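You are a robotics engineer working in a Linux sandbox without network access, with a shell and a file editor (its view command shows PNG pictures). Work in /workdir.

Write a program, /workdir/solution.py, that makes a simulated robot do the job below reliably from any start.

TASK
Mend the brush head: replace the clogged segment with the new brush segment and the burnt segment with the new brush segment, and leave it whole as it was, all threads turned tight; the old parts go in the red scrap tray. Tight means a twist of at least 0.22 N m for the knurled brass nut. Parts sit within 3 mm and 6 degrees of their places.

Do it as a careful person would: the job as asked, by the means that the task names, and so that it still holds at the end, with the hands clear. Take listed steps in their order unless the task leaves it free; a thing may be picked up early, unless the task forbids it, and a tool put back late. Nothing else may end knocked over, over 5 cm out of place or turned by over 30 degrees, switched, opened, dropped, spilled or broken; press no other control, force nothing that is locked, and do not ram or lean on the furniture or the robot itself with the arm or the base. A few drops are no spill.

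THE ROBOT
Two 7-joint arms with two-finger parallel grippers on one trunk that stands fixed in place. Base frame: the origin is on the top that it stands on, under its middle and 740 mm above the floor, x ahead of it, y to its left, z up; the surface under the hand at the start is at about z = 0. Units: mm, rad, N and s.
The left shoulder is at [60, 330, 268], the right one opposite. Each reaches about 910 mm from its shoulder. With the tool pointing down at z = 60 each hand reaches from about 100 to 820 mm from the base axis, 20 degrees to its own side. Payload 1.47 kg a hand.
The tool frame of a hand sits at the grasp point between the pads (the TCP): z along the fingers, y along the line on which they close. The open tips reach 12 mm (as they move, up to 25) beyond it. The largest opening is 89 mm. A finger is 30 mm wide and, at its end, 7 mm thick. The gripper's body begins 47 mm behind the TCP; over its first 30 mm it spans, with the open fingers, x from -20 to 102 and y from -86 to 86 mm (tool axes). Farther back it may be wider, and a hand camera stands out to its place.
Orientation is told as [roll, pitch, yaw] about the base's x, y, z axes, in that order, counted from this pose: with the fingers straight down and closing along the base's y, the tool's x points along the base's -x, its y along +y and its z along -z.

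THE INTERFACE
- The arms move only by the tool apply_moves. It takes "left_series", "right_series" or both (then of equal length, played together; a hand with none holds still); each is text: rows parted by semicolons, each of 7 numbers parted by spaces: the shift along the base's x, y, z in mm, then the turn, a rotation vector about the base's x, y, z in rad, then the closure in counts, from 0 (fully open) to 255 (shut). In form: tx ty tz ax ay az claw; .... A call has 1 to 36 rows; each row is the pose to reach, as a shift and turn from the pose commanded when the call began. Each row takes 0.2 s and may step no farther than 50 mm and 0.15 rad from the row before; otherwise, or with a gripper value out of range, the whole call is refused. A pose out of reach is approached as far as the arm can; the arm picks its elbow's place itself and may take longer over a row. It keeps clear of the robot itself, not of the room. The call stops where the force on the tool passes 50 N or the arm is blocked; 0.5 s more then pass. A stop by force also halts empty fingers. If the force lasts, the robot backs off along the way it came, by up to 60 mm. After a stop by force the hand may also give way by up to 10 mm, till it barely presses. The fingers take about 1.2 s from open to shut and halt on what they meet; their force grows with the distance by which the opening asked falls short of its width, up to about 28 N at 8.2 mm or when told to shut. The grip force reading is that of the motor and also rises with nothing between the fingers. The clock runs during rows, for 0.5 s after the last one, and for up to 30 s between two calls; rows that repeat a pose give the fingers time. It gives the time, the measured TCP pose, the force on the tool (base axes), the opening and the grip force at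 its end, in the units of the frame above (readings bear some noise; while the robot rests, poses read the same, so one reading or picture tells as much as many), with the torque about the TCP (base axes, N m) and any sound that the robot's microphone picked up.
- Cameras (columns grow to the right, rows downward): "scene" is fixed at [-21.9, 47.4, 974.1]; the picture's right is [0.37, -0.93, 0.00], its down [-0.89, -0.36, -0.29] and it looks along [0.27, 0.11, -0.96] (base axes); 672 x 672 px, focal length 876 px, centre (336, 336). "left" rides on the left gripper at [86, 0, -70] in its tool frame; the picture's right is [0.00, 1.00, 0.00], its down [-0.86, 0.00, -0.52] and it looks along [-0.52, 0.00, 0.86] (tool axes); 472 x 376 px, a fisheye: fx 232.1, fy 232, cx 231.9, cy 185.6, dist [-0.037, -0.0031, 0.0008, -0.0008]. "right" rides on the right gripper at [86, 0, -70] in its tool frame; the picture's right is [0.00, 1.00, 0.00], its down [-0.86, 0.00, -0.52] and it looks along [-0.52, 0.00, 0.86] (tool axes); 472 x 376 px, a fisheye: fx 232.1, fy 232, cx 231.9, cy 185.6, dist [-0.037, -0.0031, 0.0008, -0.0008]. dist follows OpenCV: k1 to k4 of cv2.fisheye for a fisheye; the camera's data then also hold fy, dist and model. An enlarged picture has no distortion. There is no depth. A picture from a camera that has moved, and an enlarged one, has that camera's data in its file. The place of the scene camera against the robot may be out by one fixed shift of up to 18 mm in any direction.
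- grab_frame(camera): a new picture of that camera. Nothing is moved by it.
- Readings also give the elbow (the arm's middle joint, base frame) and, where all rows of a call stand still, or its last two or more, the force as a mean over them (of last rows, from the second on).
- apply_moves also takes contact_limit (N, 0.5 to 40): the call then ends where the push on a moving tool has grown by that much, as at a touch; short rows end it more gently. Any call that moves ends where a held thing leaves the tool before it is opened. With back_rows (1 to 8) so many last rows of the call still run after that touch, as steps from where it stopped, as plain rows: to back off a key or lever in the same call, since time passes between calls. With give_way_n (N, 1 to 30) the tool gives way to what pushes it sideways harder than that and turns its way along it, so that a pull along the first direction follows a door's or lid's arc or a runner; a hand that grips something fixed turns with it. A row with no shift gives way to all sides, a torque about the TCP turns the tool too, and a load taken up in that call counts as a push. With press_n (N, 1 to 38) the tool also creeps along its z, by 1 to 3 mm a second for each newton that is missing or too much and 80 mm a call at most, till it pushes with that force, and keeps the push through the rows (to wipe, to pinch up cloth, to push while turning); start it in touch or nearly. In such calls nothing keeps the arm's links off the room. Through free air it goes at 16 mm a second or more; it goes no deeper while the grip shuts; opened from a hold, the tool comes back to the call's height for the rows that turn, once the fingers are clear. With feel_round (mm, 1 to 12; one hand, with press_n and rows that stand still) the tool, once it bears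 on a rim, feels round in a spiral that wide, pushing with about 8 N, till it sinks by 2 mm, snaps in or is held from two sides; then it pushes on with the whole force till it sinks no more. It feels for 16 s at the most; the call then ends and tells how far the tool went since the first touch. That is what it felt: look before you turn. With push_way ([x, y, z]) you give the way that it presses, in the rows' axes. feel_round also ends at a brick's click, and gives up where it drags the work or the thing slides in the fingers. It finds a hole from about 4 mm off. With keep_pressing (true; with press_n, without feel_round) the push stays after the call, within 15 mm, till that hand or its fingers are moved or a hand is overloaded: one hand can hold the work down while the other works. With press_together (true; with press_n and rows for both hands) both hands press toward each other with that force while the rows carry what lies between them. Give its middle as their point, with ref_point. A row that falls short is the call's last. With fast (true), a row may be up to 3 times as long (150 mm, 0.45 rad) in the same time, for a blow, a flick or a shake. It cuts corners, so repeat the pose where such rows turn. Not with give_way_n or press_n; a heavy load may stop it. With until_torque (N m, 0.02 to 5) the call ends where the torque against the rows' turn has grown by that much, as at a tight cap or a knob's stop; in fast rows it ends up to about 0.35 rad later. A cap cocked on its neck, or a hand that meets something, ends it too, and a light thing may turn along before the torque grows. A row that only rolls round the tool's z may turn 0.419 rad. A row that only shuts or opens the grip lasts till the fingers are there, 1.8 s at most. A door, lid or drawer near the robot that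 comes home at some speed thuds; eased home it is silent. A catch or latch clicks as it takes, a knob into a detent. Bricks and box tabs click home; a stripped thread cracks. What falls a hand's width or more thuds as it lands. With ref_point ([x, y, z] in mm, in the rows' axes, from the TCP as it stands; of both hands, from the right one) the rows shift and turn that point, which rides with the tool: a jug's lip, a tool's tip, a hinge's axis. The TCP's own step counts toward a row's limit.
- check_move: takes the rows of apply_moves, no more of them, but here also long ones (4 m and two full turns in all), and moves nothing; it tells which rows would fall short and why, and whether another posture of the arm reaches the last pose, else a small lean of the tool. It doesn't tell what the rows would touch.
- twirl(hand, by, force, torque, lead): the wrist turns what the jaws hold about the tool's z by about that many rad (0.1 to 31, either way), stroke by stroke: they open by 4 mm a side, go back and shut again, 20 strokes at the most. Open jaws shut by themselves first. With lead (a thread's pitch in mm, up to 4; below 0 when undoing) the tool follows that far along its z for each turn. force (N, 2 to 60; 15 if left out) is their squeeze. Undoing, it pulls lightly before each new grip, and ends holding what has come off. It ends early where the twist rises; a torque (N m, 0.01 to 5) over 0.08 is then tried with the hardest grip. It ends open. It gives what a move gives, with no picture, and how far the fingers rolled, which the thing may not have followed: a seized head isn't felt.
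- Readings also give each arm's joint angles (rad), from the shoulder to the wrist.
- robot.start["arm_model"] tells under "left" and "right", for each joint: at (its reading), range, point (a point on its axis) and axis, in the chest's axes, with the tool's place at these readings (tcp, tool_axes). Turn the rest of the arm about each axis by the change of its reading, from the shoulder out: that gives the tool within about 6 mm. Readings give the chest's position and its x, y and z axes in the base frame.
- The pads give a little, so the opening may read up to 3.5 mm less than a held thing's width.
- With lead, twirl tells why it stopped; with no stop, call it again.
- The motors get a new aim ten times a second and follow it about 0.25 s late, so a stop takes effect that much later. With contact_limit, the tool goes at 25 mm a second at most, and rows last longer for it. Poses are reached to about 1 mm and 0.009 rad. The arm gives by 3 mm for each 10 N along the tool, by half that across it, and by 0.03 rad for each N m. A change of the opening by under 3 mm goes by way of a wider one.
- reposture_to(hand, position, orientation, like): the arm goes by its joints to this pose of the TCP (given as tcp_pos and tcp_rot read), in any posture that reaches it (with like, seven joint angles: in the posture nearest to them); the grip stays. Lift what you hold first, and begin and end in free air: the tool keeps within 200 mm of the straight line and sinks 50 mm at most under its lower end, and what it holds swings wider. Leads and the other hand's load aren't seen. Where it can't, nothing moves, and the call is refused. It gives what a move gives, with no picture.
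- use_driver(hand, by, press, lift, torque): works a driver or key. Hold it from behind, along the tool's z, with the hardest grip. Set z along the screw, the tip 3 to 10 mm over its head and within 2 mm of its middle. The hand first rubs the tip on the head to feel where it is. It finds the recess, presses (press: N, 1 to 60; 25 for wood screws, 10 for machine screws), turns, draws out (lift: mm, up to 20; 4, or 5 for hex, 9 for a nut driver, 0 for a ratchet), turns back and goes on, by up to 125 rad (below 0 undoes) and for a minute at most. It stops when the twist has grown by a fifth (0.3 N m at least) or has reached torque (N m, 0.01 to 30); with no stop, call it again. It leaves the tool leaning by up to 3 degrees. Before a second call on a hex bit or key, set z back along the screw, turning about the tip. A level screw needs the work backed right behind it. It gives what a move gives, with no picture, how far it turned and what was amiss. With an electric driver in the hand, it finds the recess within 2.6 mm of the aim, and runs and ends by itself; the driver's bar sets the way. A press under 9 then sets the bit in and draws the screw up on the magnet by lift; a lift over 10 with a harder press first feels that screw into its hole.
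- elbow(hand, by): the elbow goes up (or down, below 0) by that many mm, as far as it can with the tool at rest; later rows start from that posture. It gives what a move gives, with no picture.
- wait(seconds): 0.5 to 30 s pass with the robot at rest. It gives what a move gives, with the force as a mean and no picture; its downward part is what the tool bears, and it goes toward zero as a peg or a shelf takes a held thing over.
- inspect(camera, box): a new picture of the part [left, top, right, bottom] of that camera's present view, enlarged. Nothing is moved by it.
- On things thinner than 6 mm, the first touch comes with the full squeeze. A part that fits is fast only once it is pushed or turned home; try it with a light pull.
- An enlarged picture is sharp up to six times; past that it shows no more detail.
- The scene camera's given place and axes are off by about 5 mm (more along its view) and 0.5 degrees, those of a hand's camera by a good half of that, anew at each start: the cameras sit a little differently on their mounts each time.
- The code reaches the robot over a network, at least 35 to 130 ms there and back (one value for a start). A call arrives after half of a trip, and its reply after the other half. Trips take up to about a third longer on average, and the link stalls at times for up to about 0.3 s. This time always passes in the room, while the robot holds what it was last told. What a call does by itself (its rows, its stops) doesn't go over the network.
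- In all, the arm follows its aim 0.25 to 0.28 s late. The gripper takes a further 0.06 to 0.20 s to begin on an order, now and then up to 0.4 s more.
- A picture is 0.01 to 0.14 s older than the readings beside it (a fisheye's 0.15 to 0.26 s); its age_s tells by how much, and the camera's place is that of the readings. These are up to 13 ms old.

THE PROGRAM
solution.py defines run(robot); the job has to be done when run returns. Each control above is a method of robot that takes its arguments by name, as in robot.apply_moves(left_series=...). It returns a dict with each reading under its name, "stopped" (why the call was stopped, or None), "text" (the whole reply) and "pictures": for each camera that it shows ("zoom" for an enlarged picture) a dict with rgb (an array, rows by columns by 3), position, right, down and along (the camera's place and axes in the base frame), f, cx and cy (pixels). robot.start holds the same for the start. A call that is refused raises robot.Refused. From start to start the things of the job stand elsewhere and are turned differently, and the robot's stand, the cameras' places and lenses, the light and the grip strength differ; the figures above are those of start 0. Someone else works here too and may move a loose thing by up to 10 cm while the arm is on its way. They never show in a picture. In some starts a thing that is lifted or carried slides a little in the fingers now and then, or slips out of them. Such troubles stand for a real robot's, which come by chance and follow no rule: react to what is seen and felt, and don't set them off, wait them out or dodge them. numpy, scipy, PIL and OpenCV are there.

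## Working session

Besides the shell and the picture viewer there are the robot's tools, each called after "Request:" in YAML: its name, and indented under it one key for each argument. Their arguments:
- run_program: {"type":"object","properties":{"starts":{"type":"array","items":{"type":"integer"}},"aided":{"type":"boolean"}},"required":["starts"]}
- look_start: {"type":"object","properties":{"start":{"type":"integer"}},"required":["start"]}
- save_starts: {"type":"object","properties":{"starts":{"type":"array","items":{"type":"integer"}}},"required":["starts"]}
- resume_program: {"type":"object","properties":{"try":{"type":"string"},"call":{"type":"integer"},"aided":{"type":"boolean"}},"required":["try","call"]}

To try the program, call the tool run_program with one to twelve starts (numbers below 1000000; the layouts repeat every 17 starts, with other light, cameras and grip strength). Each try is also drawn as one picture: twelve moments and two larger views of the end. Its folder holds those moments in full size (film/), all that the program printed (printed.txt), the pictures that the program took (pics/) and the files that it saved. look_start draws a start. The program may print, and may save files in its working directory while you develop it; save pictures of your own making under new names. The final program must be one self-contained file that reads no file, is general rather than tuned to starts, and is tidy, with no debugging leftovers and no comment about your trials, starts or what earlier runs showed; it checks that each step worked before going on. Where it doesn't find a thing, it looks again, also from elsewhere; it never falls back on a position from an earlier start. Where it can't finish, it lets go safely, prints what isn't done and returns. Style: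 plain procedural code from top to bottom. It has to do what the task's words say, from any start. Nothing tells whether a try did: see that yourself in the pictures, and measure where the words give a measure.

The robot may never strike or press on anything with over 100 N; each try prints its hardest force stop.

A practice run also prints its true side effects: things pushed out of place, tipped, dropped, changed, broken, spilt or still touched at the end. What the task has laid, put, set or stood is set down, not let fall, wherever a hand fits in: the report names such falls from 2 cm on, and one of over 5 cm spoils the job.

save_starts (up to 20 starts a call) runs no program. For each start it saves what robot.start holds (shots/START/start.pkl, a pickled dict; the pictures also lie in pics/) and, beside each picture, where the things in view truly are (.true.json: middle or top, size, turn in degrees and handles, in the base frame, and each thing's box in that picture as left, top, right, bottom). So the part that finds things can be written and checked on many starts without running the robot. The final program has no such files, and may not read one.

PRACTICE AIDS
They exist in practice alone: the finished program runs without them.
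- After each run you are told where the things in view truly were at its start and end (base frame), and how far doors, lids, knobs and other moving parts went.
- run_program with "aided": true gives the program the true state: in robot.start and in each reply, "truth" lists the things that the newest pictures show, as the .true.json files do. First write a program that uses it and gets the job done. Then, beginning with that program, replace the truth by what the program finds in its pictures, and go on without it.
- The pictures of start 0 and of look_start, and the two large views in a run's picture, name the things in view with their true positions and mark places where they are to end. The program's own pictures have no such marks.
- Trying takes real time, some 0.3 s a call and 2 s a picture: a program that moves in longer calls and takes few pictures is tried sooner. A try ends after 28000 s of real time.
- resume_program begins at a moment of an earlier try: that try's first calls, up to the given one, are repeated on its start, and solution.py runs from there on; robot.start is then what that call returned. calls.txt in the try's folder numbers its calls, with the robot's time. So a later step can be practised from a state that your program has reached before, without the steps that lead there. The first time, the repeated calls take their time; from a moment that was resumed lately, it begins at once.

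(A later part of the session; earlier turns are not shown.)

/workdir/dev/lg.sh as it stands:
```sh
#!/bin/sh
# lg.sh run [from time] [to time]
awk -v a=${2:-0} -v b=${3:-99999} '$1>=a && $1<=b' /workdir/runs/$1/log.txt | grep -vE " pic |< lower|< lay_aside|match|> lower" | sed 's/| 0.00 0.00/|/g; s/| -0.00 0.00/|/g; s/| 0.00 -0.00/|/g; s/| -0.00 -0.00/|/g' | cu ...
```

Request:
run_program:
  starts: [134,135,136,137,138,139,140,141,142,143,144,145]

```text
start 134: the program ran to its end; ended at 787 s after 425 calls; force stops 0; side effects: none; picture: runs/067_start134/film.png
truly, at the start (base frame, mm): brush segment middle [122.0, 199.0, 26.0], turned 98.0 degrees; brush segment middle [317.0, 220.0, 72.0], turned -30.0 degrees; brush segment middle [317.0, 280.0, 72.0], turned 30.0 degrees; brush segment middle [265.0, 310.0, 72.0], turned 90.0 degrees; brush segment middle [155.0, 120.0, 26.0], turned 171.0 degrees; brush segment middle [213.0, 220.0, 72.0], turned -150.0 degrees; clamp disc middle [265.0, 250.0, 63.0], turned -90.0 degrees; steel washer middle [265.0, 250.0, 76.0], turned -90.0 degrees; knurled brass nut middle [265.0, 250.0, 88.0], turned -90.0 degrees; clogged segment middle [265.0, 190.0, 72.0], turned -90.0 degrees; burnt segment middle [213.0, 280.0, 72.0], turned 150.0 degrees; red scrap tray top [285.0, 470.0, 4.0], turned -90.0 degrees; scrap tray middle [285.0, 470.0, 18.0], turned -90.0 degrees; leaflet middle [510.0, 299.0, 133.0], turned -92.0 degrees; thread paste tin middle [535.0, -220.0, 35.0], turned -95.0 degrees
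truly, at the end (base frame, mm): brush segment middle [213.0, 280.0, 72.0], turned 151.0 degrees; brush segment middle [317.0, 220.0, 72.0], turned -29.0 degrees; brush segment middle [317.0, 280.0, 72.0], turned 31.0 degrees; brush segment middle [265.0, 310.0, 72.0], turned 91.0 degrees; brush segment middle [265.0, 190.0, 72.0], turned -89.0 degrees; brush segment middle [214.0, 220.0, 72.0], turned -150.0 degrees; clamp disc middle [265.0, 250.0, 63.0], turned -86.0 degrees; steel washer middle [265.0, 250.0, 76.0], turned -11.0 degrees; knurled brass nut middle [265.0, 250.0, 88.0], turned 77.0 degrees; clogged segment middle [286.0, 514.0, 30.0], turned -90.0 degrees; burnt segment middle [285.0, 437.0, 30.0], turned -90.0 degrees; red scrap tray top [285.0, 470.0, 4.0], turned -90.0 degrees; scrap tray middle [285.0, 470.0, 18.0], turned -90.0 degrees; leaflet middle [510.0, 299.0, 133.0], turned -92.0 degrees
The nut is tight, with a twist of 0.38 N m.
sim time 787

start 135: the program ran to its end; ended at 669 s after 371 calls; force stops 0; side effects: none; picture: runs/067_start135/film.png
truly, at the start (base frame, mm): brush segment middle [367.0, -31.0, 26.0], turned 3.0 degrees; brush segment middle [450.0, 73.0, 72.0], turned -75.0 degrees; brush segment middle [493.0, 115.0, 72.0], turned -15.0 degrees; brush segment middle [477.0, 173.0, 72.0], turned 45.0 degrees; brush segment middle [226.0, -119.0, 26.0], turned 170.0 degrees; brush segment middle [377.0, 146.0, 72.0], turned 165.0 degrees; clamp disc middle [435.0, 131.0, 63.0], turned -135.0 degrees; steel washer middle [435.0, 131.0, 76.0], turned -135.0 degrees; knurled brass nut middle [435.0, 131.0, 88.0], turned -135.0 degrees; clogged segment middle [393.0, 88.0, 72.0],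 turned -135.0 degrees; burnt segment middle [419.0, 189.0, 72.0], turned 105.0 degrees; red scrap tray top [605.0, 272.0, 4.0], turned -135.0 degrees; leaflet middle [563.0, -72.0, 133.0], turned -135.0 degrees; scrap tray middle [605.0, 272.0, 18.0], turned -135.0 degrees
truly, at the end (base frame, mm): brush segment middle [393.0, 89.0, 72.0], turned -134.0 degrees; brush segment middle [450.0, 73.0, 72.0], turned -74.0 degrees; brush segment middle [493.0, 115.0, 72.0], turned -14.0 degrees; brush segment middle [477.0, 173.0, 72.0], turned 46.0 degrees; brush segment middle [419.0, 188.0, 72.0], turned 106.0 degrees; brush segment middle [377.0, 146.0, 72.0], turned 166.0 degrees; clamp disc middle [435.0, 131.0, 63.0], turned -124.0 degrees; steel washer middle [435.0, 130.0, 76.0], turned -132.0 degrees; knurled brass nut middle [435.0, 131.0, 88.0], turned 64.0 degrees; clogged segment middle [577.0, 243.0, 30.0], turned -135.0 degrees; burnt segment middle [627.0, 298.0, 30.0], turned -135.0 degrees; red scrap tray top [605.0, 272.0, 4.0], turned -135.0 degrees; leaflet middle [563.0, -72.0, 133.0], turned -135.0 degrees; scrap tray middle [605.0, 272.0, 18.0], turned -135.0 degrees
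The nut is tight, with a twist of 0.34 N m.
sim time 669

start 136: the program ran to its end; ended at 923 s after 539 calls; force stops 0; side effects: none; picture: runs/067_start136/film.png
truly, at the start (base frame, mm): brush segment middle [142.0, 244.0, 26.0], turned -51.0 degrees; brush segment middle [317.0, 220.0, 72.0], turned -30.0 degrees; brush segment middle [317.0, 280.0, 72.0], turned 30.0 degrees; brush segment middle [265.0, 310.0, 72.0], turned 90.0 degrees; brush segment middle [300.0, 116.0, 26.0], turned 34.0 degrees; brush segment middle [213.0, 220.0, 72.0], turned -150.0 degrees; clamp disc middle [265.0, 250.0, 63.0], turned -90.0 degrees; steel washer middle [265.0, 250.0, 76.0], turned -90.0 degrees; knurled brass nut middle [265.0, 250.0, 88.0], turned -90.0 degrees; clogged segment middle [265.0, 190.0, 72.0], turned -90.0 degrees; burnt segment middle [213.0, 280.0, 72.0], turned 150.0 degrees; red scrap tray top [283.0, 413.0, 4.0], turned -107.0 degrees; leaflet middle [498.0, 189.0, 133.0], turned -89.0 degrees; scrap tray middle [283.0, 413.0, 18.0], turned -107.0 degrees; dust mask box middle [535.0, 730.0, 35.0], turned -84.0 degrees; thread paste tin middle [535.0, -220.0, 35.0], turned -95.0 degrees
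truly, at the end (base frame, mm): brush segment middle [213.0, 280.0, 72.0], turned 151.0 degrees; brush segment middle [317.0, 220.0, 72.0], turned -29.0 degrees; brush segment middle [317.0, 280.0, 72.0], turned 30.0 degrees; brush segment middle [265.0, 310.0, 72.0], turned 91.0 degrees; brush segment middle [265.0, 190.0, 72.0], turned -89.0 degrees; brush segment middle [213.0, 220.0, 72.0], turned -149.0 degrees; clamp disc middle [265.0, 250.0, 63.0], turned -86.0 degrees; steel washer middle [265.0, 250.0, 76.0], turned -94.0 degrees; knurled brass nut middle [265.0, 250.0, 88.0], turned 87.0 degrees; clogged segment middle [298.0, 454.0, 30.0], turned -108.0 degrees; burnt segment middle [277.0, 381.0, 30.0], turned -105.0 degrees; red scrap tray top [283.0, 413.0, 4.0], turned -107.0 degrees; scrap tray middle [283.0, 413.0, 18.0], turned -107.0 degrees; leaflet middle [498.0, 189.0, 133.0], turned -89.0 degrees
Looking again, as the good segment slipped out of the fingers.
The nut is tight, with a twist of 0.35 N m.
sim time 923

start 137: the program ran to its end; ended at 649 s after 353 calls; force stops 0; side effects: none; picture: runs/067_start137/film.png
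truly, at the start (base frame, mm): brush segment middle [264.0, -57.0, 26.0], turned 119.0 degrees; brush segment middle [450.0, 73.0, 72.0], turned -75.0 degrees; brush segment middle [493.0, 115.0, 72.0], turned -15.0 degrees; brush segment middle [477.0, 173.0, 72.0], turned 45.0 degrees; brush segment middle [185.0, 113.0, 26.0], turned 55.0 degrees; brush segment middle [377.0, 146.0, 72.0], turned 165.0 degrees; clamp disc middle [435.0, 131.0, 63.0], turned -135.0 degrees; steel washer middle [435.0, 131.0, 76.0], turned -135.0 degrees; knurled brass nut middle [435.0, 131.0, 88.0], turned -135.0 degrees; clogged segment middle [393.0, 88.0, 72.0], turned -135.0 degrees; burnt segment middle [419.0, 189.0, 72.0], turned 105.0 degrees; red scrap tray top [548.0, 236.0, 4.0], turned -25.0 degrees; leaflet middle [582.0, -66.0, 133.0], turned -136.0 degrees; scrap tray middle [548.0, 236.0, 18.0], turned -25.0 degrees
truly, at the end (base frame, mm): brush segment middle [393.0, 89.0, 72.0], turned -134.0 degrees; brush segment middle [450.0, 73.0, 72.0], turned -74.0 degrees; brush segment middle [493.0, 115.0, 72.0], turned -14.0 degrees; brush segment middle [477.0, 173.0, 72.0], turned 45.0 degrees; brush segment middle [419.0, 189.0, 72.0], turned 106.0 degrees; brush segment middle [377.0, 146.0, 72.0], turned 166.0 degrees; clamp disc middle [435.0, 130.0, 63.0], turned -95.0 degrees; steel washer middle [435.0, 131.0, 76.0], turned -148.0 degrees; knurled brass nut middle [435.0, 131.0, 88.0], turned -74.0 degrees; clogged segment middle [585.0, 219.0, 30.0], turned 156.0 degrees; burnt segment middle [518.0, 249.0, 30.0], turned -114.0 degrees; red scrap tray top [548.0, 236.0, 4.0], turned -25.0 degrees; leaflet middle [582.0, -66.0, 133.0], turned -136.0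 degrees; scrap tray middle [548.0, 236.0, 18.0], turned -25.0 degrees
The nut is tight, with a twist of 0.40 N m.
sim time 649

start 138: the program ran to its end; ended at 676 s after 332 calls; force stops 0; side effects: none; picture: runs/067_start138/film.png
truly, at the start (base frame, mm): brush segment middle [347.0, -187.0, 26.0], turned -130.0 degrees; brush segment middle [450.0, 73.0, 72.0], turned -75.0 degrees; brush segment middle [493.0, 115.0, 72.0], turned -15.0 degrees; brush segment middle [477.0, 173.0, 72.0], turned 45.0 degrees; brush segment middle [296.0, -70.0, 26.0], turned -127.0 degrees; brush segment middle [377.0, 146.0, 72.0], turned 165.0 degrees; clamp disc middle [435.0, 131.0, 63.0], turned -135.0 degrees; steel washer middle [435.0, 131.0, 76.0], turned -135.0 degrees; knurled brass nut middle [435.0, 131.0, 88.0], turned -135.0 degrees; clogged segment middle [393.0, 88.0, 72.0], turned -135.0 degrees; burnt segment middle [419.0, 189.0, 72.0], turned 105.0 degrees; red scrap tray top [517.0, 247.0, 4.0], turned -49.0 degrees; scrap tray middle [517.0, 247.0, 18.0], turned -49.0 degrees; leaflet middle [636.0, 25.0, 133.0], turned -135.0 degrees; thread paste tin middle [293.0, -392.0, 35.0], turned -140.0 degrees
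truly, at the end (base frame, mm): brush segment middle [419.0, 189.0, 72.0], turned 106.0 degrees; brush segment middle [450.0, 73.0, 72.0], turned -74.0 degrees; brush segment middle [493.0, 115.0, 72.0], turned -14.0 degrees; brush segment middle [477.0, 173.0, 72.0], turned 46.0 degrees; brush segment middle [393.0, 89.0, 72.0], turned -134.0 degrees; brush segment middle [377.0, 146.0, 72.0], turned 165.0 degrees; clamp disc middle [435.0, 131.0, 63.0], turned -109.0 degrees; steel washer middle [435.0, 131.0, 76.0], turned -147.0 degrees; knurled brass nut middle [435.0, 131.0, 88.0], turned -59.0 degrees; clogged segment middle [495.0, 271.0, 30.0], turned -51.0 degrees; burnt segment middle [544.0, 222.0, 30.0], turned -138.0 degrees; red scrap tray top [517.0, 247.0, 4.0], turned -49.0 degrees; leaflet middle [636.0, 25.0, 133.0], turned -135.0 degrees; scrap tray middle [517.0, 247.0, 18.0], turned -49.0 degrees
The nut is tight, with a twist of 0.34 N m.
sim time 676

start 139: the program ran to its end; ended at 746 s after 406 calls; force stops 0; side effects: none; picture: runs/067_start139/film.png
truly, at the start (base frame, mm): brush segment middle [199.0, 99.0, 26.0], turned 158.0 degrees; brush segment middle [317.0, 220.0, 72.0], turned -30.0 degrees; brush segment middle [317.0, 280.0, 72.0], turned 30.0 degrees; brush segment middle [265.0, 310.0, 72.0], turned 90.0 degrees; brush segment middle [325.0, 101.0, 26.0], turned 48.0 degrees; brush segment middle [213.0, 220.0, 72.0], turned -150.0 degrees; clamp disc middle [265.0, 250.0, 63.0], turned -90.0 degrees; knurled brass nut middle [265.0, 250.0, 88.0], turned -90.0 degrees; clogged segment middle [265.0, 190.0, 72.0], turned -90.0 degrees; burnt segment middle [213.0, 280.0, 72.0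], turned 150.0 degrees; red scrap tray top [299.0, 402.0, 4.0], turned 161.0 degrees; scrap tray middle [299.0, 402.0, 18.0], turned 161.0 degrees; leaflet middle [514.0, 250.0, 133.0], turned -90.0 degrees
truly, at the end (base frame, mm): brush segment middle [213.0, 280.0, 72.0], turned 151.0 degrees; brush segment middle [317.0, 220.0, 72.0], turned -29.0 degrees; brush segment middle [316.0, 280.0, 72.0], turned 30.0 degrees; brush segment middle [265.0, 310.0, 72.0], turned 91.0 degrees; brush segment middle [265.0, 190.0, 72.0], turned -89.0 degrees; brush segment middle [213.0, 220.0, 72.0], turned -150.0 degrees; clamp disc middle [265.0, 250.0, 63.0], turned -87.0 degrees; steel washer middle [265.0, 250.0, 76.0], turned -80.0 degrees; knurled brass nut middle [265.0, 250.0, 88.0], turned 60.0 degrees; clogged segment middle [337.0, 391.0, 30.0], turned -108.0 degrees; burnt segment middle [269.0, 412.0, 30.0], turned -111.0 degrees; red scrap tray top [299.0, 402.0, 4.0], turned 161.0 degrees; scrap tray middle [299.0, 402.0, 18.0], turned 161.0 degrees; leaflet middle [514.0, 250.0, 133.0], turned -90.0 degrees
The nut is tight, with a twist of 0.39 N m.
sim time 746

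start 140: the program ran to its end; ended at 655 s after 332 calls; force stops 0; side effects: none; picture: runs/067_start140/film.png
truly, at the start (base frame, mm): brush segment middle [269.0, 170.0, 26.0], turned -28.0 degrees; brush segment middle [415.0, 38.0, 72.0], turned -75.0 degrees; brush segment middle [457.0, 80.0, 72.0], turned -15.0 degrees; brush segment middle [442.0, 138.0, 72.0], turned 45.0 degrees; brush segment middle [289.0, -157.0, 26.0], turned 42.0 degrees; brush segment middle [342.0, 111.0, 72.0], turned 165.0 degrees; clamp disc middle [400.0, 95.0, 63.0], turned -135.0 degrees; knurled brass nut middle [400.0, 95.0, 88.0], turned -135.0 degrees; clogged segment middle [357.0, 53.0, 72.0], turned -135.0 degrees; burnt segment middle [384.0, 153.0, 72.0], turned 105.0 degrees; red scrap tray top [569.0, 237.0, 4.0], turned -135.0 degrees; leaflet middle [555.0, -61.0, 133.0], turned -131.0 degrees; scrap tray middle [569.0, 237.0, 18.0], turned -135.0 degrees
truly, at the end (base frame, mm): brush segment middle [357.0, 53.0, 72.0], turned -134.0 degrees; brush segment middle [415.0, 38.0, 72.0], turned -74.0 degrees; brush segment middle [457.0, 80.0, 72.0], turned -14.0 degrees; brush segment middle [442.0, 138.0, 72.0], turned 46.0 degrees; brush segment middle [384.0, 153.0, 72.0], turned 106.0 degrees; brush segment middle [342.0, 111.0, 72.0], turned 166.0 degrees; clamp disc middle [400.0, 95.0, 63.0], turned -124.0 degrees; steel washer middle [399.0, 95.0, 76.0], turned -140.0 degrees; knurled brass nut middle [400.0, 95.0, 88.0], turned -1.0 degrees; clogged segment middle [541.0, 209.0, 30.0], turned -135.0 degrees; burnt segment middle [592.0, 259.0, 30.0], turned -135.0 degrees; red scrap tray top [569.0, 237.0, 4.0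], turned -135.0 degrees; leaflet middle [555.0, -61.0, 133.0], turned -131.0 degrees; scrap tray middle [569.0, 237.0, 18.0], turned -135.0 degrees
The nut is tight, with a twist of 0.38 N m.
sim time 655

start 141: the program ran to its end; ended at 544 s after 283 calls; force stops 0; side effects: br nut on the floor; picture: runs/067_start141/film.png
truly, at the start (base frame, mm): brush segment middle [385.0, -21.0, 26.0], turned 2.0 degrees; brush segment middle [450.0, 73.0, 72.0], turned -75.0 degrees; brush segment middle [493.0, 115.0, 72.0], turned -15.0 degrees; brush segment middle [477.0, 173.0, 72.0], turned 45.0 degrees; brush segment middle [229.0, -139.0, 26.0], turned -12.0 degrees; brush segment middle [377.0, 146.0, 72.0], turned 165.0 degrees; clamp disc middle [435.0, 131.0, 63.0], turned -135.0 degrees; steel washer middle [435.0, 131.0, 76.0], turned -135.0 degrees; knurled brass nut middle [435.0, 131.0, 88.0], turned -135.0 degrees; clogged segment middle [393.0, 88.0, 72.0], turned -135.0 degrees; burnt segment middle [419.0, 189.0, 72.0], turned 105.0 degrees; red scrap tray top [605.0, 272.0, 4.0], turned -135.0 degrees; leaflet middle [536.0, -95.0, 133.0], turned -132.0 degrees; scrap tray middle [605.0, 272.0, 18.0], turned -135.0 degrees
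truly, at the end (base frame, mm): brush segment middle [385.0, -21.0, 26.0], turned 2.0 degrees; brush segment middle [271.0, 153.0, 26.0], turned -120.0 degrees; brush segment middle [493.0, 115.0, 72.0], turned -15.0 degrees; brush segment middle [477.0, 173.0, 72.0], turned 45.0 degrees; brush segment middle [229.0, -139.0, 26.0], turned -12.0 degrees; brush segment middle [377.0, 146.0, 72.0], turned 165.0 degrees; clamp disc middle [412.0, 315.0, 9.0], turned -110.0 degrees; steel washer middle [299.0, 59.0, 4.0], turned -135.0 degrees; clogged segment middle [393.0, 88.0, 72.0], turned -135.0 degrees; burnt segment middle [419.0, 189.0, 72.0], turned 105.0 degrees; red scrap tray top [605.0, 272.0, 4.0], turned -135.0 degrees; scrap tray middle [605.0, 272.0, 18.0], turned -135.0 degrees
Looking again, as the brass nut slipped out of the fingers.
Making room, as the brass nut could not be found and picked up.
Looking again, as the brass nut slipped out of the fingers.
Making room, as the brass nut could not be found and picked up.
Stopped: the brass nut could not be found and picked up. Not done: take off nut, washer and clamp disc; replace the clogged segment; replace the burnt segment; put disc, washer and nut back and turn the nut tight; put the old segments in the scrap tray.
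sim time 544

start 142: the program ran to its end; ended at 667 s after 382 calls; force stops 0; side effects: none; picture: runs/067_start142/film.png
truly, at the start (base frame, mm): brush segment middle [274.0, -38.0, 26.0], turned -159.0 degrees; brush segment middle [380.0, 2.0, 72.0], turned -75.0 degrees; brush segment middle [422.0, 45.0, 72.0], turned -15.0 degrees; brush segment middle [406.0, 103.0, 72.0], turned 45.0 degrees; brush segment middle [216.0, -95.0, 26.0], turned 103.0 degrees; brush segment middle [306.0, 76.0, 72.0], turned 165.0 degrees; clamp disc middle [364.0, 60.0, 63.0], turned -135.0 degrees; knurled brass nut middle [364.0, 60.0, 88.0], turned -135.0 degrees; clogged segment middle [322.0, 18.0, 72.0], turned -135.0 degrees; burnt segment middle [349.0, 118.0, 72.0], turned 105.0 degrees; red scrap tray top [534.0, 202.0, 4.0], turned -135.0 degrees; leaflet middle [534.0, -127.0, 133.0], turned -135.0 degrees; scrap tray middle [534.0, 202.0, 18.0], turned -135.0 degrees
truly, at the end (base frame, mm): brush segment middle [322.0, 18.0, 72.0], turned -135.0 degrees; brush segment middle [380.0, 2.0, 72.0], turned -74.0 degrees; brush segment middle [422.0, 45.0, 72.0], turned -14.0 degrees; brush segment middle [406.0, 102.0, 72.0], turned 45.0 degrees; brush segment middle [349.0, 118.0, 72.0], turned 106.0 degrees; brush segment middle [306.0, 75.0, 72.0], turned 166.0 degrees; clamp disc middle [364.0, 60.0, 63.0], turned -139.0 degrees; steel washer middle [365.0, 60.0, 76.0], turned -117.0 degrees; knurled brass nut middle [364.0, 60.0, 88.0], turned -85.0 degrees; clogged segment middle [507.0, 173.0, 30.0], turned -135.0 degrees; burnt segment middle [558.0, 225.0, 30.0], turned -135.0 degrees; red scrap tray top [534.0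, 202.0, 4.0], turned -135.0 degrees; leaflet middle [534.0, -127.0, 133.0], turned -135.0 degrees; scrap tray middle [534.0, 202.0, 18.0], turned -135.0 degrees
The nut is tight, with a twist of 0.44 N m.
sim time 667

start 143: the program ran to its end; ended at 709 s after 400 calls; force stops 0; side effects: none; picture: runs/067_start143/film.png
truly, at the start (base frame, mm): brush segment middle [495.0, 65.0, 26.0], turned -17.0 degrees; brush segment middle [380.0, 2.0, 72.0], turned -75.0 degrees; brush segment middle [422.0, 45.0, 72.0], turned -15.0 degrees; brush segment middle [406.0, 103.0, 72.0], turned 45.0 degrees; brush segment middle [215.0, -56.0, 26.0], turned -109.0 degrees; brush segment middle [306.0, 76.0, 72.0], turned 165.0 degrees; clamp disc middle [364.0, 60.0, 63.0], turned -135.0 degrees; knurled brass nut middle [364.0, 60.0, 88.0], turned -135.0 degrees; clogged segment middle [322.0, 18.0, 72.0], turned -135.0 degrees; burnt segment middle [349.0, 118.0, 72.0], turned 105.0 degrees; red scrap tray top [534.0, 202.0, 4.0], turned -135.0 degrees; leaflet middle [538.0, -110.0, 133.0], turned -133.0 degrees; scrap tray middle [534.0, 202.0, 18.0], turned -135.0 degrees
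truly, at the end (base frame, mm): brush segment middle [349.0, 118.0, 72.0], turned 106.0 degrees; brush segment middle [380.0, 2.0, 72.0], turned -74.0 degrees; brush segment middle [422.0, 45.0, 72.0], turned -14.0 degrees; brush segment middle [406.0, 102.0, 72.0], turned 46.0 degrees; brush segment middle [322.0, 18.0, 72.0], turned -134.0 degrees; brush segment middle [306.0, 75.0, 72.0], turned 166.0 degrees; clamp disc middle [365.0, 60.0, 63.0], turned -138.0 degrees; steel washer middle [364.0, 61.0, 76.0], turned -148.0 degrees; knurled brass nut middle [364.0, 60.0, 88.0], turned 51.0 degrees; clogged segment middle [505.0, 173.0, 30.0], turned -135.0 degrees; burnt segment middle [558.0, 227.0, 30.0], turned -135.0 degrees; red scrap tray top [534.0, 202.0, 4.0], turned -135.0 degrees; leaflet middle [538.0, -110.0, 133.0], turned -133.0 degrees; scrap tray middle [534.0, 202.0, 18.0], turned -135.0 degrees
The nut is tight, with a twist of 0.36 N m.
sim time 709

start 144: the program ran to its end; ended at 665 s after 369 calls; force stops 0; side effects: none; picture: runs/067_start144/film.png
truly, at the start (base frame, mm): brush segment middle [175.0, 109.0, 26.0], turned 39.0 degrees; brush segment middle [309.0, -68.0, 72.0], turned -75.0 degrees; brush segment middle [351.0, -26.0, 72.0], turned -15.0 degrees; brush segment middle [336.0, 32.0, 72.0], turned 45.0 degrees; brush segment middle [164.0, -59.0, 26.0], turned -85.0 degrees; brush segment middle [236.0, 5.0, 72.0], turned 165.0 degrees; clamp disc middle [293.0, -11.0, 63.0], turned -135.0 degrees; steel washer middle [293.0, -11.0, 76.0], turned -135.0 degrees; knurled brass nut middle [293.0, -11.0, 88.0], turned -135.0 degrees; clogged segment middle [251.0, -53.0, 72.0],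 turned -135.0 degrees; burnt segment middle [278.0, 47.0, 72.0], turned 105.0 degrees; red scrap tray top [463.0, 131.0, 4.0], turned -135.0 degrees; leaflet middle [492.0, -158.0, 133.0], turned -132.0 degrees; scrap tray middle [463.0, 131.0, 18.0], turned -135.0 degrees
truly, at the end (base frame, mm): brush segment middle [278.0, 47.0, 72.0], turned 105.0 degrees; brush segment middle [309.0, -68.0, 72.0], turned -74.0 degrees; brush segment middle [351.0, -26.0, 72.0], turned -14.0 degrees; brush segment middle [336.0, 32.0, 72.0], turned 46.0 degrees; brush segment middle [251.0, -53.0, 72.0], turned -134.0 degrees; brush segment middle [236.0, 5.0, 72.0], turned 166.0 degrees; clamp disc middle [294.0, -10.0, 63.0], turned -101.0 degrees; steel washer middle [293.0, -10.0, 76.0], turned 154.0 degrees; knurled brass nut middle [293.0, -11.0, 88.0], turned -21.0 degrees; clogged segment middle [435.0, 102.0, 30.0], turned -135.0 degrees; burnt segment middle [487.0, 152.0, 30.0], turned -135.0 degrees; red scrap tray top [463.0, 131.0, 4.0], turned -135.0 degrees; leaflet middle [492.0, -158.0, 133.0], turned -132.0 degrees; scrap tray middle [463.0, 131.0, 18.0], turned -135.0 degrees
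The nut is tight, with a twist of 0.39 N m.
sim time 665

start 145: the program ran to its end; ended at 693 s after 355 calls; force stops 0; side effects: none; picture: runs/067_start145/film.png
truly, at the start (base frame, mm): brush segment middle [229.0, -219.0, 26.0], turned -105.0 degrees; brush segment middle [422.0, -115.0, 72.0], turned 15.0 degrees; brush segment middle [380.0, -73.0, 72.0], turned 75.0 degrees; brush segment middle [322.0, -88.0, 72.0], turned 135.0 degrees; brush segment middle [375.0, -262.0, 26.0], turned 168.0 degrees; brush segment middle [349.0, -189.0, 72.0], turned -105.0 degrees; clamp disc middle [364.0, -131.0, 63.0], turned -45.0 degrees; steel washer middle [364.0, -131.0, 76.0], turned -45.0 degrees; knurled brass nut middle [364.0, -131.0, 88.0], turned -45.0 degrees; clogged segment middle [407.0, -173.0, 72.0], turned -45.0 degrees; burnt segment middle [306.0, -146.0, 72.0], turned -165.0 degrees; red scrap tray top [223.0, 39.0, 4.0], turned -45.0 degrees; leaflet middle [558.0, 2.0, 133.0], turned -51.0 degrees; scrap tray middle [223.0, 39.0, 18.0], turned -45.0 degrees
truly, at the end (base frame, mm): brush segment middle [306.0, -146.0, 72.0], turned -164.0 degrees; brush segment middle [422.0, -115.0, 72.0], turned 16.0 degrees; brush segment middle [380.0, -73.0, 72.0], turned 76.0 degrees; brush segment middle [322.0, -89.0, 72.0], turned 136.0 degrees; brush segment middle [406.0, -173.0, 72.0], turned -44.0 degrees; brush segment middle [349.0, -188.0, 72.0], turned -104.0 degrees; clamp disc middle [364.0, -130.0, 63.0], turned -34.0 degrees; steel washer middle [364.0, -131.0, 76.0], turned -28.0 degrees; knurled brass nut middle [364.0, -131.0, 88.0], turned 138.0 degrees; clogged segment middle [252.0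, 11.0, 30.0], turned -45.0 degrees; burnt segment middle [200.0, 62.0, 30.0], turned -45.0 degrees; red scrap tray top [223.0, 39.0, 4.0], turned -45.0 degrees; leaflet middle [558.0, 2.0, 133.0], turned -51.0 degrees; scrap tray middle [223.0, 39.0, 18.0], turned -45.0 degrees
The nut is tight, with a twist of 0.33 N m.
sim time 693
```

```bash
cd /workdir; W=200 dev/lg.sh 067_start141 125 330 | grep -v "check_move\|ELBOW" | head -80; grep " pic " runs/067_start141/log.txt | awk '{printf "%s:%s:%s ", $1,$3,$4}' | cut -c1-600
```

```text
  130  close_on brass nut True op 33.70 [435.7 131.0 114.7 | 0.15] wrist -2.50
  134  turn_nut 5.00 -> None z 89.55 tq 0.00 F [0.1, -3.7, 0.6] wrist 2.50
  135  feel 120.55 6.00 -> False z 120.20 F [0.3, 0.5, -0.7] op 33.70
  135 > lay_aside brass nut left
  137  REPLY apply_moves {} stopped= stopped in row 14 (left hand): the held thing left the tool; the commanded pose is now the measured one | heard: thud
  141  ! go_to_best Dropped the brass nut slipped out of the fingers
  141 ! lay_aside Dropped the brass nut slipped out of the fingers
  141 > go_after brass nut
  144 > pick_from_bench brass nut left
  144  > search brass nut
  147   go_to_best 23 -> [244.6 10.0 170.0 | -2.05] wrist 2.1 span 369
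  147   locate brass nut False [244.6 10.0 0.0 | 0.00] 
  151   go_to_best 3 -> [378.0 52.4 260.0 | 3.45] wrist 1.0 span 422
  154   go_to_best 7 -> [546.0 118.9 170.0 | -2.05] wrist 1.5 span 530
  154   fit_edges redness [480.9 -8.8 0.0 | 0.00] -> [481.9 -6.9 0.0 | 0.00] agree 0.36 
  154   locate brass nut True [492.3 -0.2 17.0 | 1.57 0.00 4.97] 
  154  < search True
  154  go_to_best 11 -> None 
  154  > take_turn right
  161  > search brass nut
  172   go_to_best 7 -> [492.3 -0.2 170.0 | 5.60] wrist 1.8 span 544
  172   fit_edges redness [484.1 -2.9 0.0 | 0.00] -> [484.3 -2.1 0.0 | 0.00] agree 0.75 
  172   fit_edges redness [484.3 -2.1 16.0 | 3.14 0.00 0.00] -> [485.5 -2.5 16.0 | 3.14 0.00 0.00] agree 0.54 
  172   locate brass nut True [485.5 -2.5 16.0 | 3.14 0.00 0.00] 
  172  < search True
  172  go_to_best 96 -> None 
  172  > take_turn left
  184  > search brass nut
  188   go_to_best 7 -> [351.7 -43.7 170.0 | 6.58] wrist -1.9 span 474
  188   fit_edges redness [488.7 -2.1 0.0 | 0.00] -> [487.4 -2.0 0.0 | 0.00] agree 0.64 
  188   fit_edges redness [488.7 -2.1 16.0 | 3.14 0.00 0.00] -> [488.9 -1.6 16.0 | 3.14 0.00 0.00] agree 0.60 
  188   locate brass nut True [488.9 -1.6 16.0 | 3.14 0.00 0.00] 
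  188  < search True
  188  go_to_best 96 -> None 
  188 ! pick_from_bench HemmedIn the brass nut could not be found and picked up
  188 > clear_way brass nut
  188  > pull_clear brass nut
  188   go_to_best 0 -> None 
  188   > take_turn right
  198   go_to_best 0 -> None 
  198  < pull_clear False
  198  > take_turn left
  204  > pick_from_head washer
  208   go_to_best 80 -> [435.3 131.3 97.9 | 1.18] wrist -1.5 span 425
  214   feel 98.40 5.00 8 -> False z 99.50 F [-0.6, 0.4, -0.4] op 37.30
  217   close_on washer True op 26.10 [434.8 131.3 98.0 | 1.18] wrist -1.47
  217  > lay_aside washer left
  222   go_to_best 96 -> [299.3 59.3 25.9 | 1.18] wrist -1.1 span 361
  228    feel 0.90 4.00 41 -> True z 25.90 F [0.4, 0.4, 0.8] op 26.10
  233    let_go washer bench [299.3 59.3 0.0 | 0.00]
  233  > pick_from_head clamp disc
  237   go_to_best 80 -> [435.3 131.3 83.8 | 1.96] wrist -0.7 span 425
  242   feel 84.30 5.00 8 -> False z 85.90 F [0.2, 0.6, 0.0] op 52.10
  244   close_on clamp disc True op 39.60 [435.2 131.1 83.4 | 1.96] wrist -0.69
  244  > lay_aside clamp disc left
  250   go_to_best 96 -> [411.3 315.3 29.8 | 2.49] wrist -0.6 span 352
  257    feel 4.80 4.00 41 -> True z 29.70 F [-0.4, 0.5, -0.8] op 38.90
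  261    let_go clamp disc bench [411.3 315.3 0.0 | 0.52]
  261  > measure_pockets
  266   fit_edges darkness [435.3 131.3 0.0 | -0.26] -> [434.9 131.5 0.0 | -0.26] agree 0.64 
  266  > pick_from_head good segment
  274   go_to_best 300 -> [452.3 67.5 93.0 | -1.31] wrist 2.4 span 472
  280   feel 93.50 5.00 8 -> False z 93.60 F [-0.1, -0.5, -0.1] op 45.60
  288   close_on good segment True op 31.90 [451.9 66.9 93.7 | -1.31] wrist 2.42
  288  > lay_aside good segment left
  294   go_to_best 96 -> [267.3 147.3 47.0 | -2.09] wrist 1.8 span 276
  300    feel 22.00 4.00 41 -> True z 47.60 F [0.2, 0.6, 0.9] op 31.90
  305    let_go good segment bench [267.3 147.3 0.0 | -2.09]
  305 < clear_way True
  305 > pick_from_bench brass nut left
  310  go_to_best 96 -> [481.1 6.2 29.0 | -0.79] wrist 3.0 span 531
  313  fit_edges redness [484.5 -7.5 0.0 | 0.00] -> [483.5 -5.6 0.0 | 0.00] agree 0.52 
  313  fit_edges redness [483.5 -5.6 16.0 | 3.14 0.00 0.00] -> [484.9 -7.0 16.0 | 3.14 0.00 0.00] agree 0.34 
  313  locate brass nut True [484.9 -7.0 16.0 | 3.14 0.00 0.00] 
  318  feel 29.54 5.00 8 -> False z 30.90 F [-1.4, 1.5, 3.6] op 40.10
  324  close_on brass nut True op 34.60 [477.3 0.3 29.5 | -0.78] wrist 3.03
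  324 > lay_aside brass nut left
  327  REPLY apply_moves {} stopped= stopped in row 23 (left hand): the held thing left the tool; the commanded pose is now the measured one | heard: thud
12:1:survey 22:2:survey 26:3:survey 33:4:survey 40:5:survey 147:6:look_closely 151:7:search 154:8:look_closely 172:9:look_closely 188:10:look_closely 266:11:measure_pockets 313:12:pick_from_bench 339:13:look_closely 343:14:search 345:15:search 349:16:search 360:17:look_closely 362:18:look_closely 372:19:look_closely 374:20:look_closely 378:21:look_closely 382:22:look_closely 394:23:look_closely 407:24:search 421:25:search 427:26:search 438:27:look_closely 455:28:look_closely 459:29:look_closely 462:30:look_closely 473:31:look_closely 475:32:look_closely 497:33:look_closely 507:34:search 510:35
```

```bash
cd /workdir; ls; ls dev; wc -l dev/head.py dev/motion.py dev/vision.py dev/find.py dev/plan.py dev/job.py; cat dev/build.sh; cat dev/lg.sh
```

```text
dev
pics
runs
shots
solution.py
start0
summ.py
bak1
bak2
bak3
bak4
bak5
bak6
base.py
build.sh
clean.py
collect.py
crop.py
debug.py
drops.py
e1.py
e2.py
e3.py
e4.py
exp1.py
exp2.py
exp3.py
exp4.py
exp5.py
exp6.py
exp7.py
exp8.py
exp9.py
expa.py
expb.py
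expc.py
find.py
head.py
job.py
lay.py
lg.sh
mont.py
motion.py
motion_old.py
off.py
parts.py
pk.py
plan.py
plans.txt
show.sh
skel.py
studstat.py
sub.py
sum.sh
t.py
t10.py
t11.py
t12.py
t13.py
t14.py
t15.py
t16.py
t2.py
t3.py
t4.py
t5.py
t6.py
t7.py
t8.py
t9.py
vision.py
  177 dev/head.py
  224 dev/motion.py
  252 dev/vision.py
  175 dev/find.py
  165 dev/plan.py
  765 dev/job.py
 1758 total
#!/bin/sh
# build.sh [extra files]: joins the pieces into solution.py
cd /workdir/dev && cat head.py motion.py vision.py find.py plan.py job.py > /workdir/dev/clean.py && cat clean.py "$@" > /workdir/solution.py && python3 -m py_compile /workdir/solution.py && rm -rf /workdir/__pycache__
#!/bin/sh
# lg.sh run [from time] [to time]
awk -v a=${2:-0} -v b=${3:-99999} '$1>=a && $1<=b' /workdir/runs/$1/log.txt | grep -vE " pic |< lower|< lay_aside|match|> lower" | sed 's/| 0.00 0.00/|/g; s/| -0.00 0.00/|/g; s/| 0.00 -0.00/|/g; s/| -0.00 -0.00/|/g' | cut -c1-${W:-200}
```

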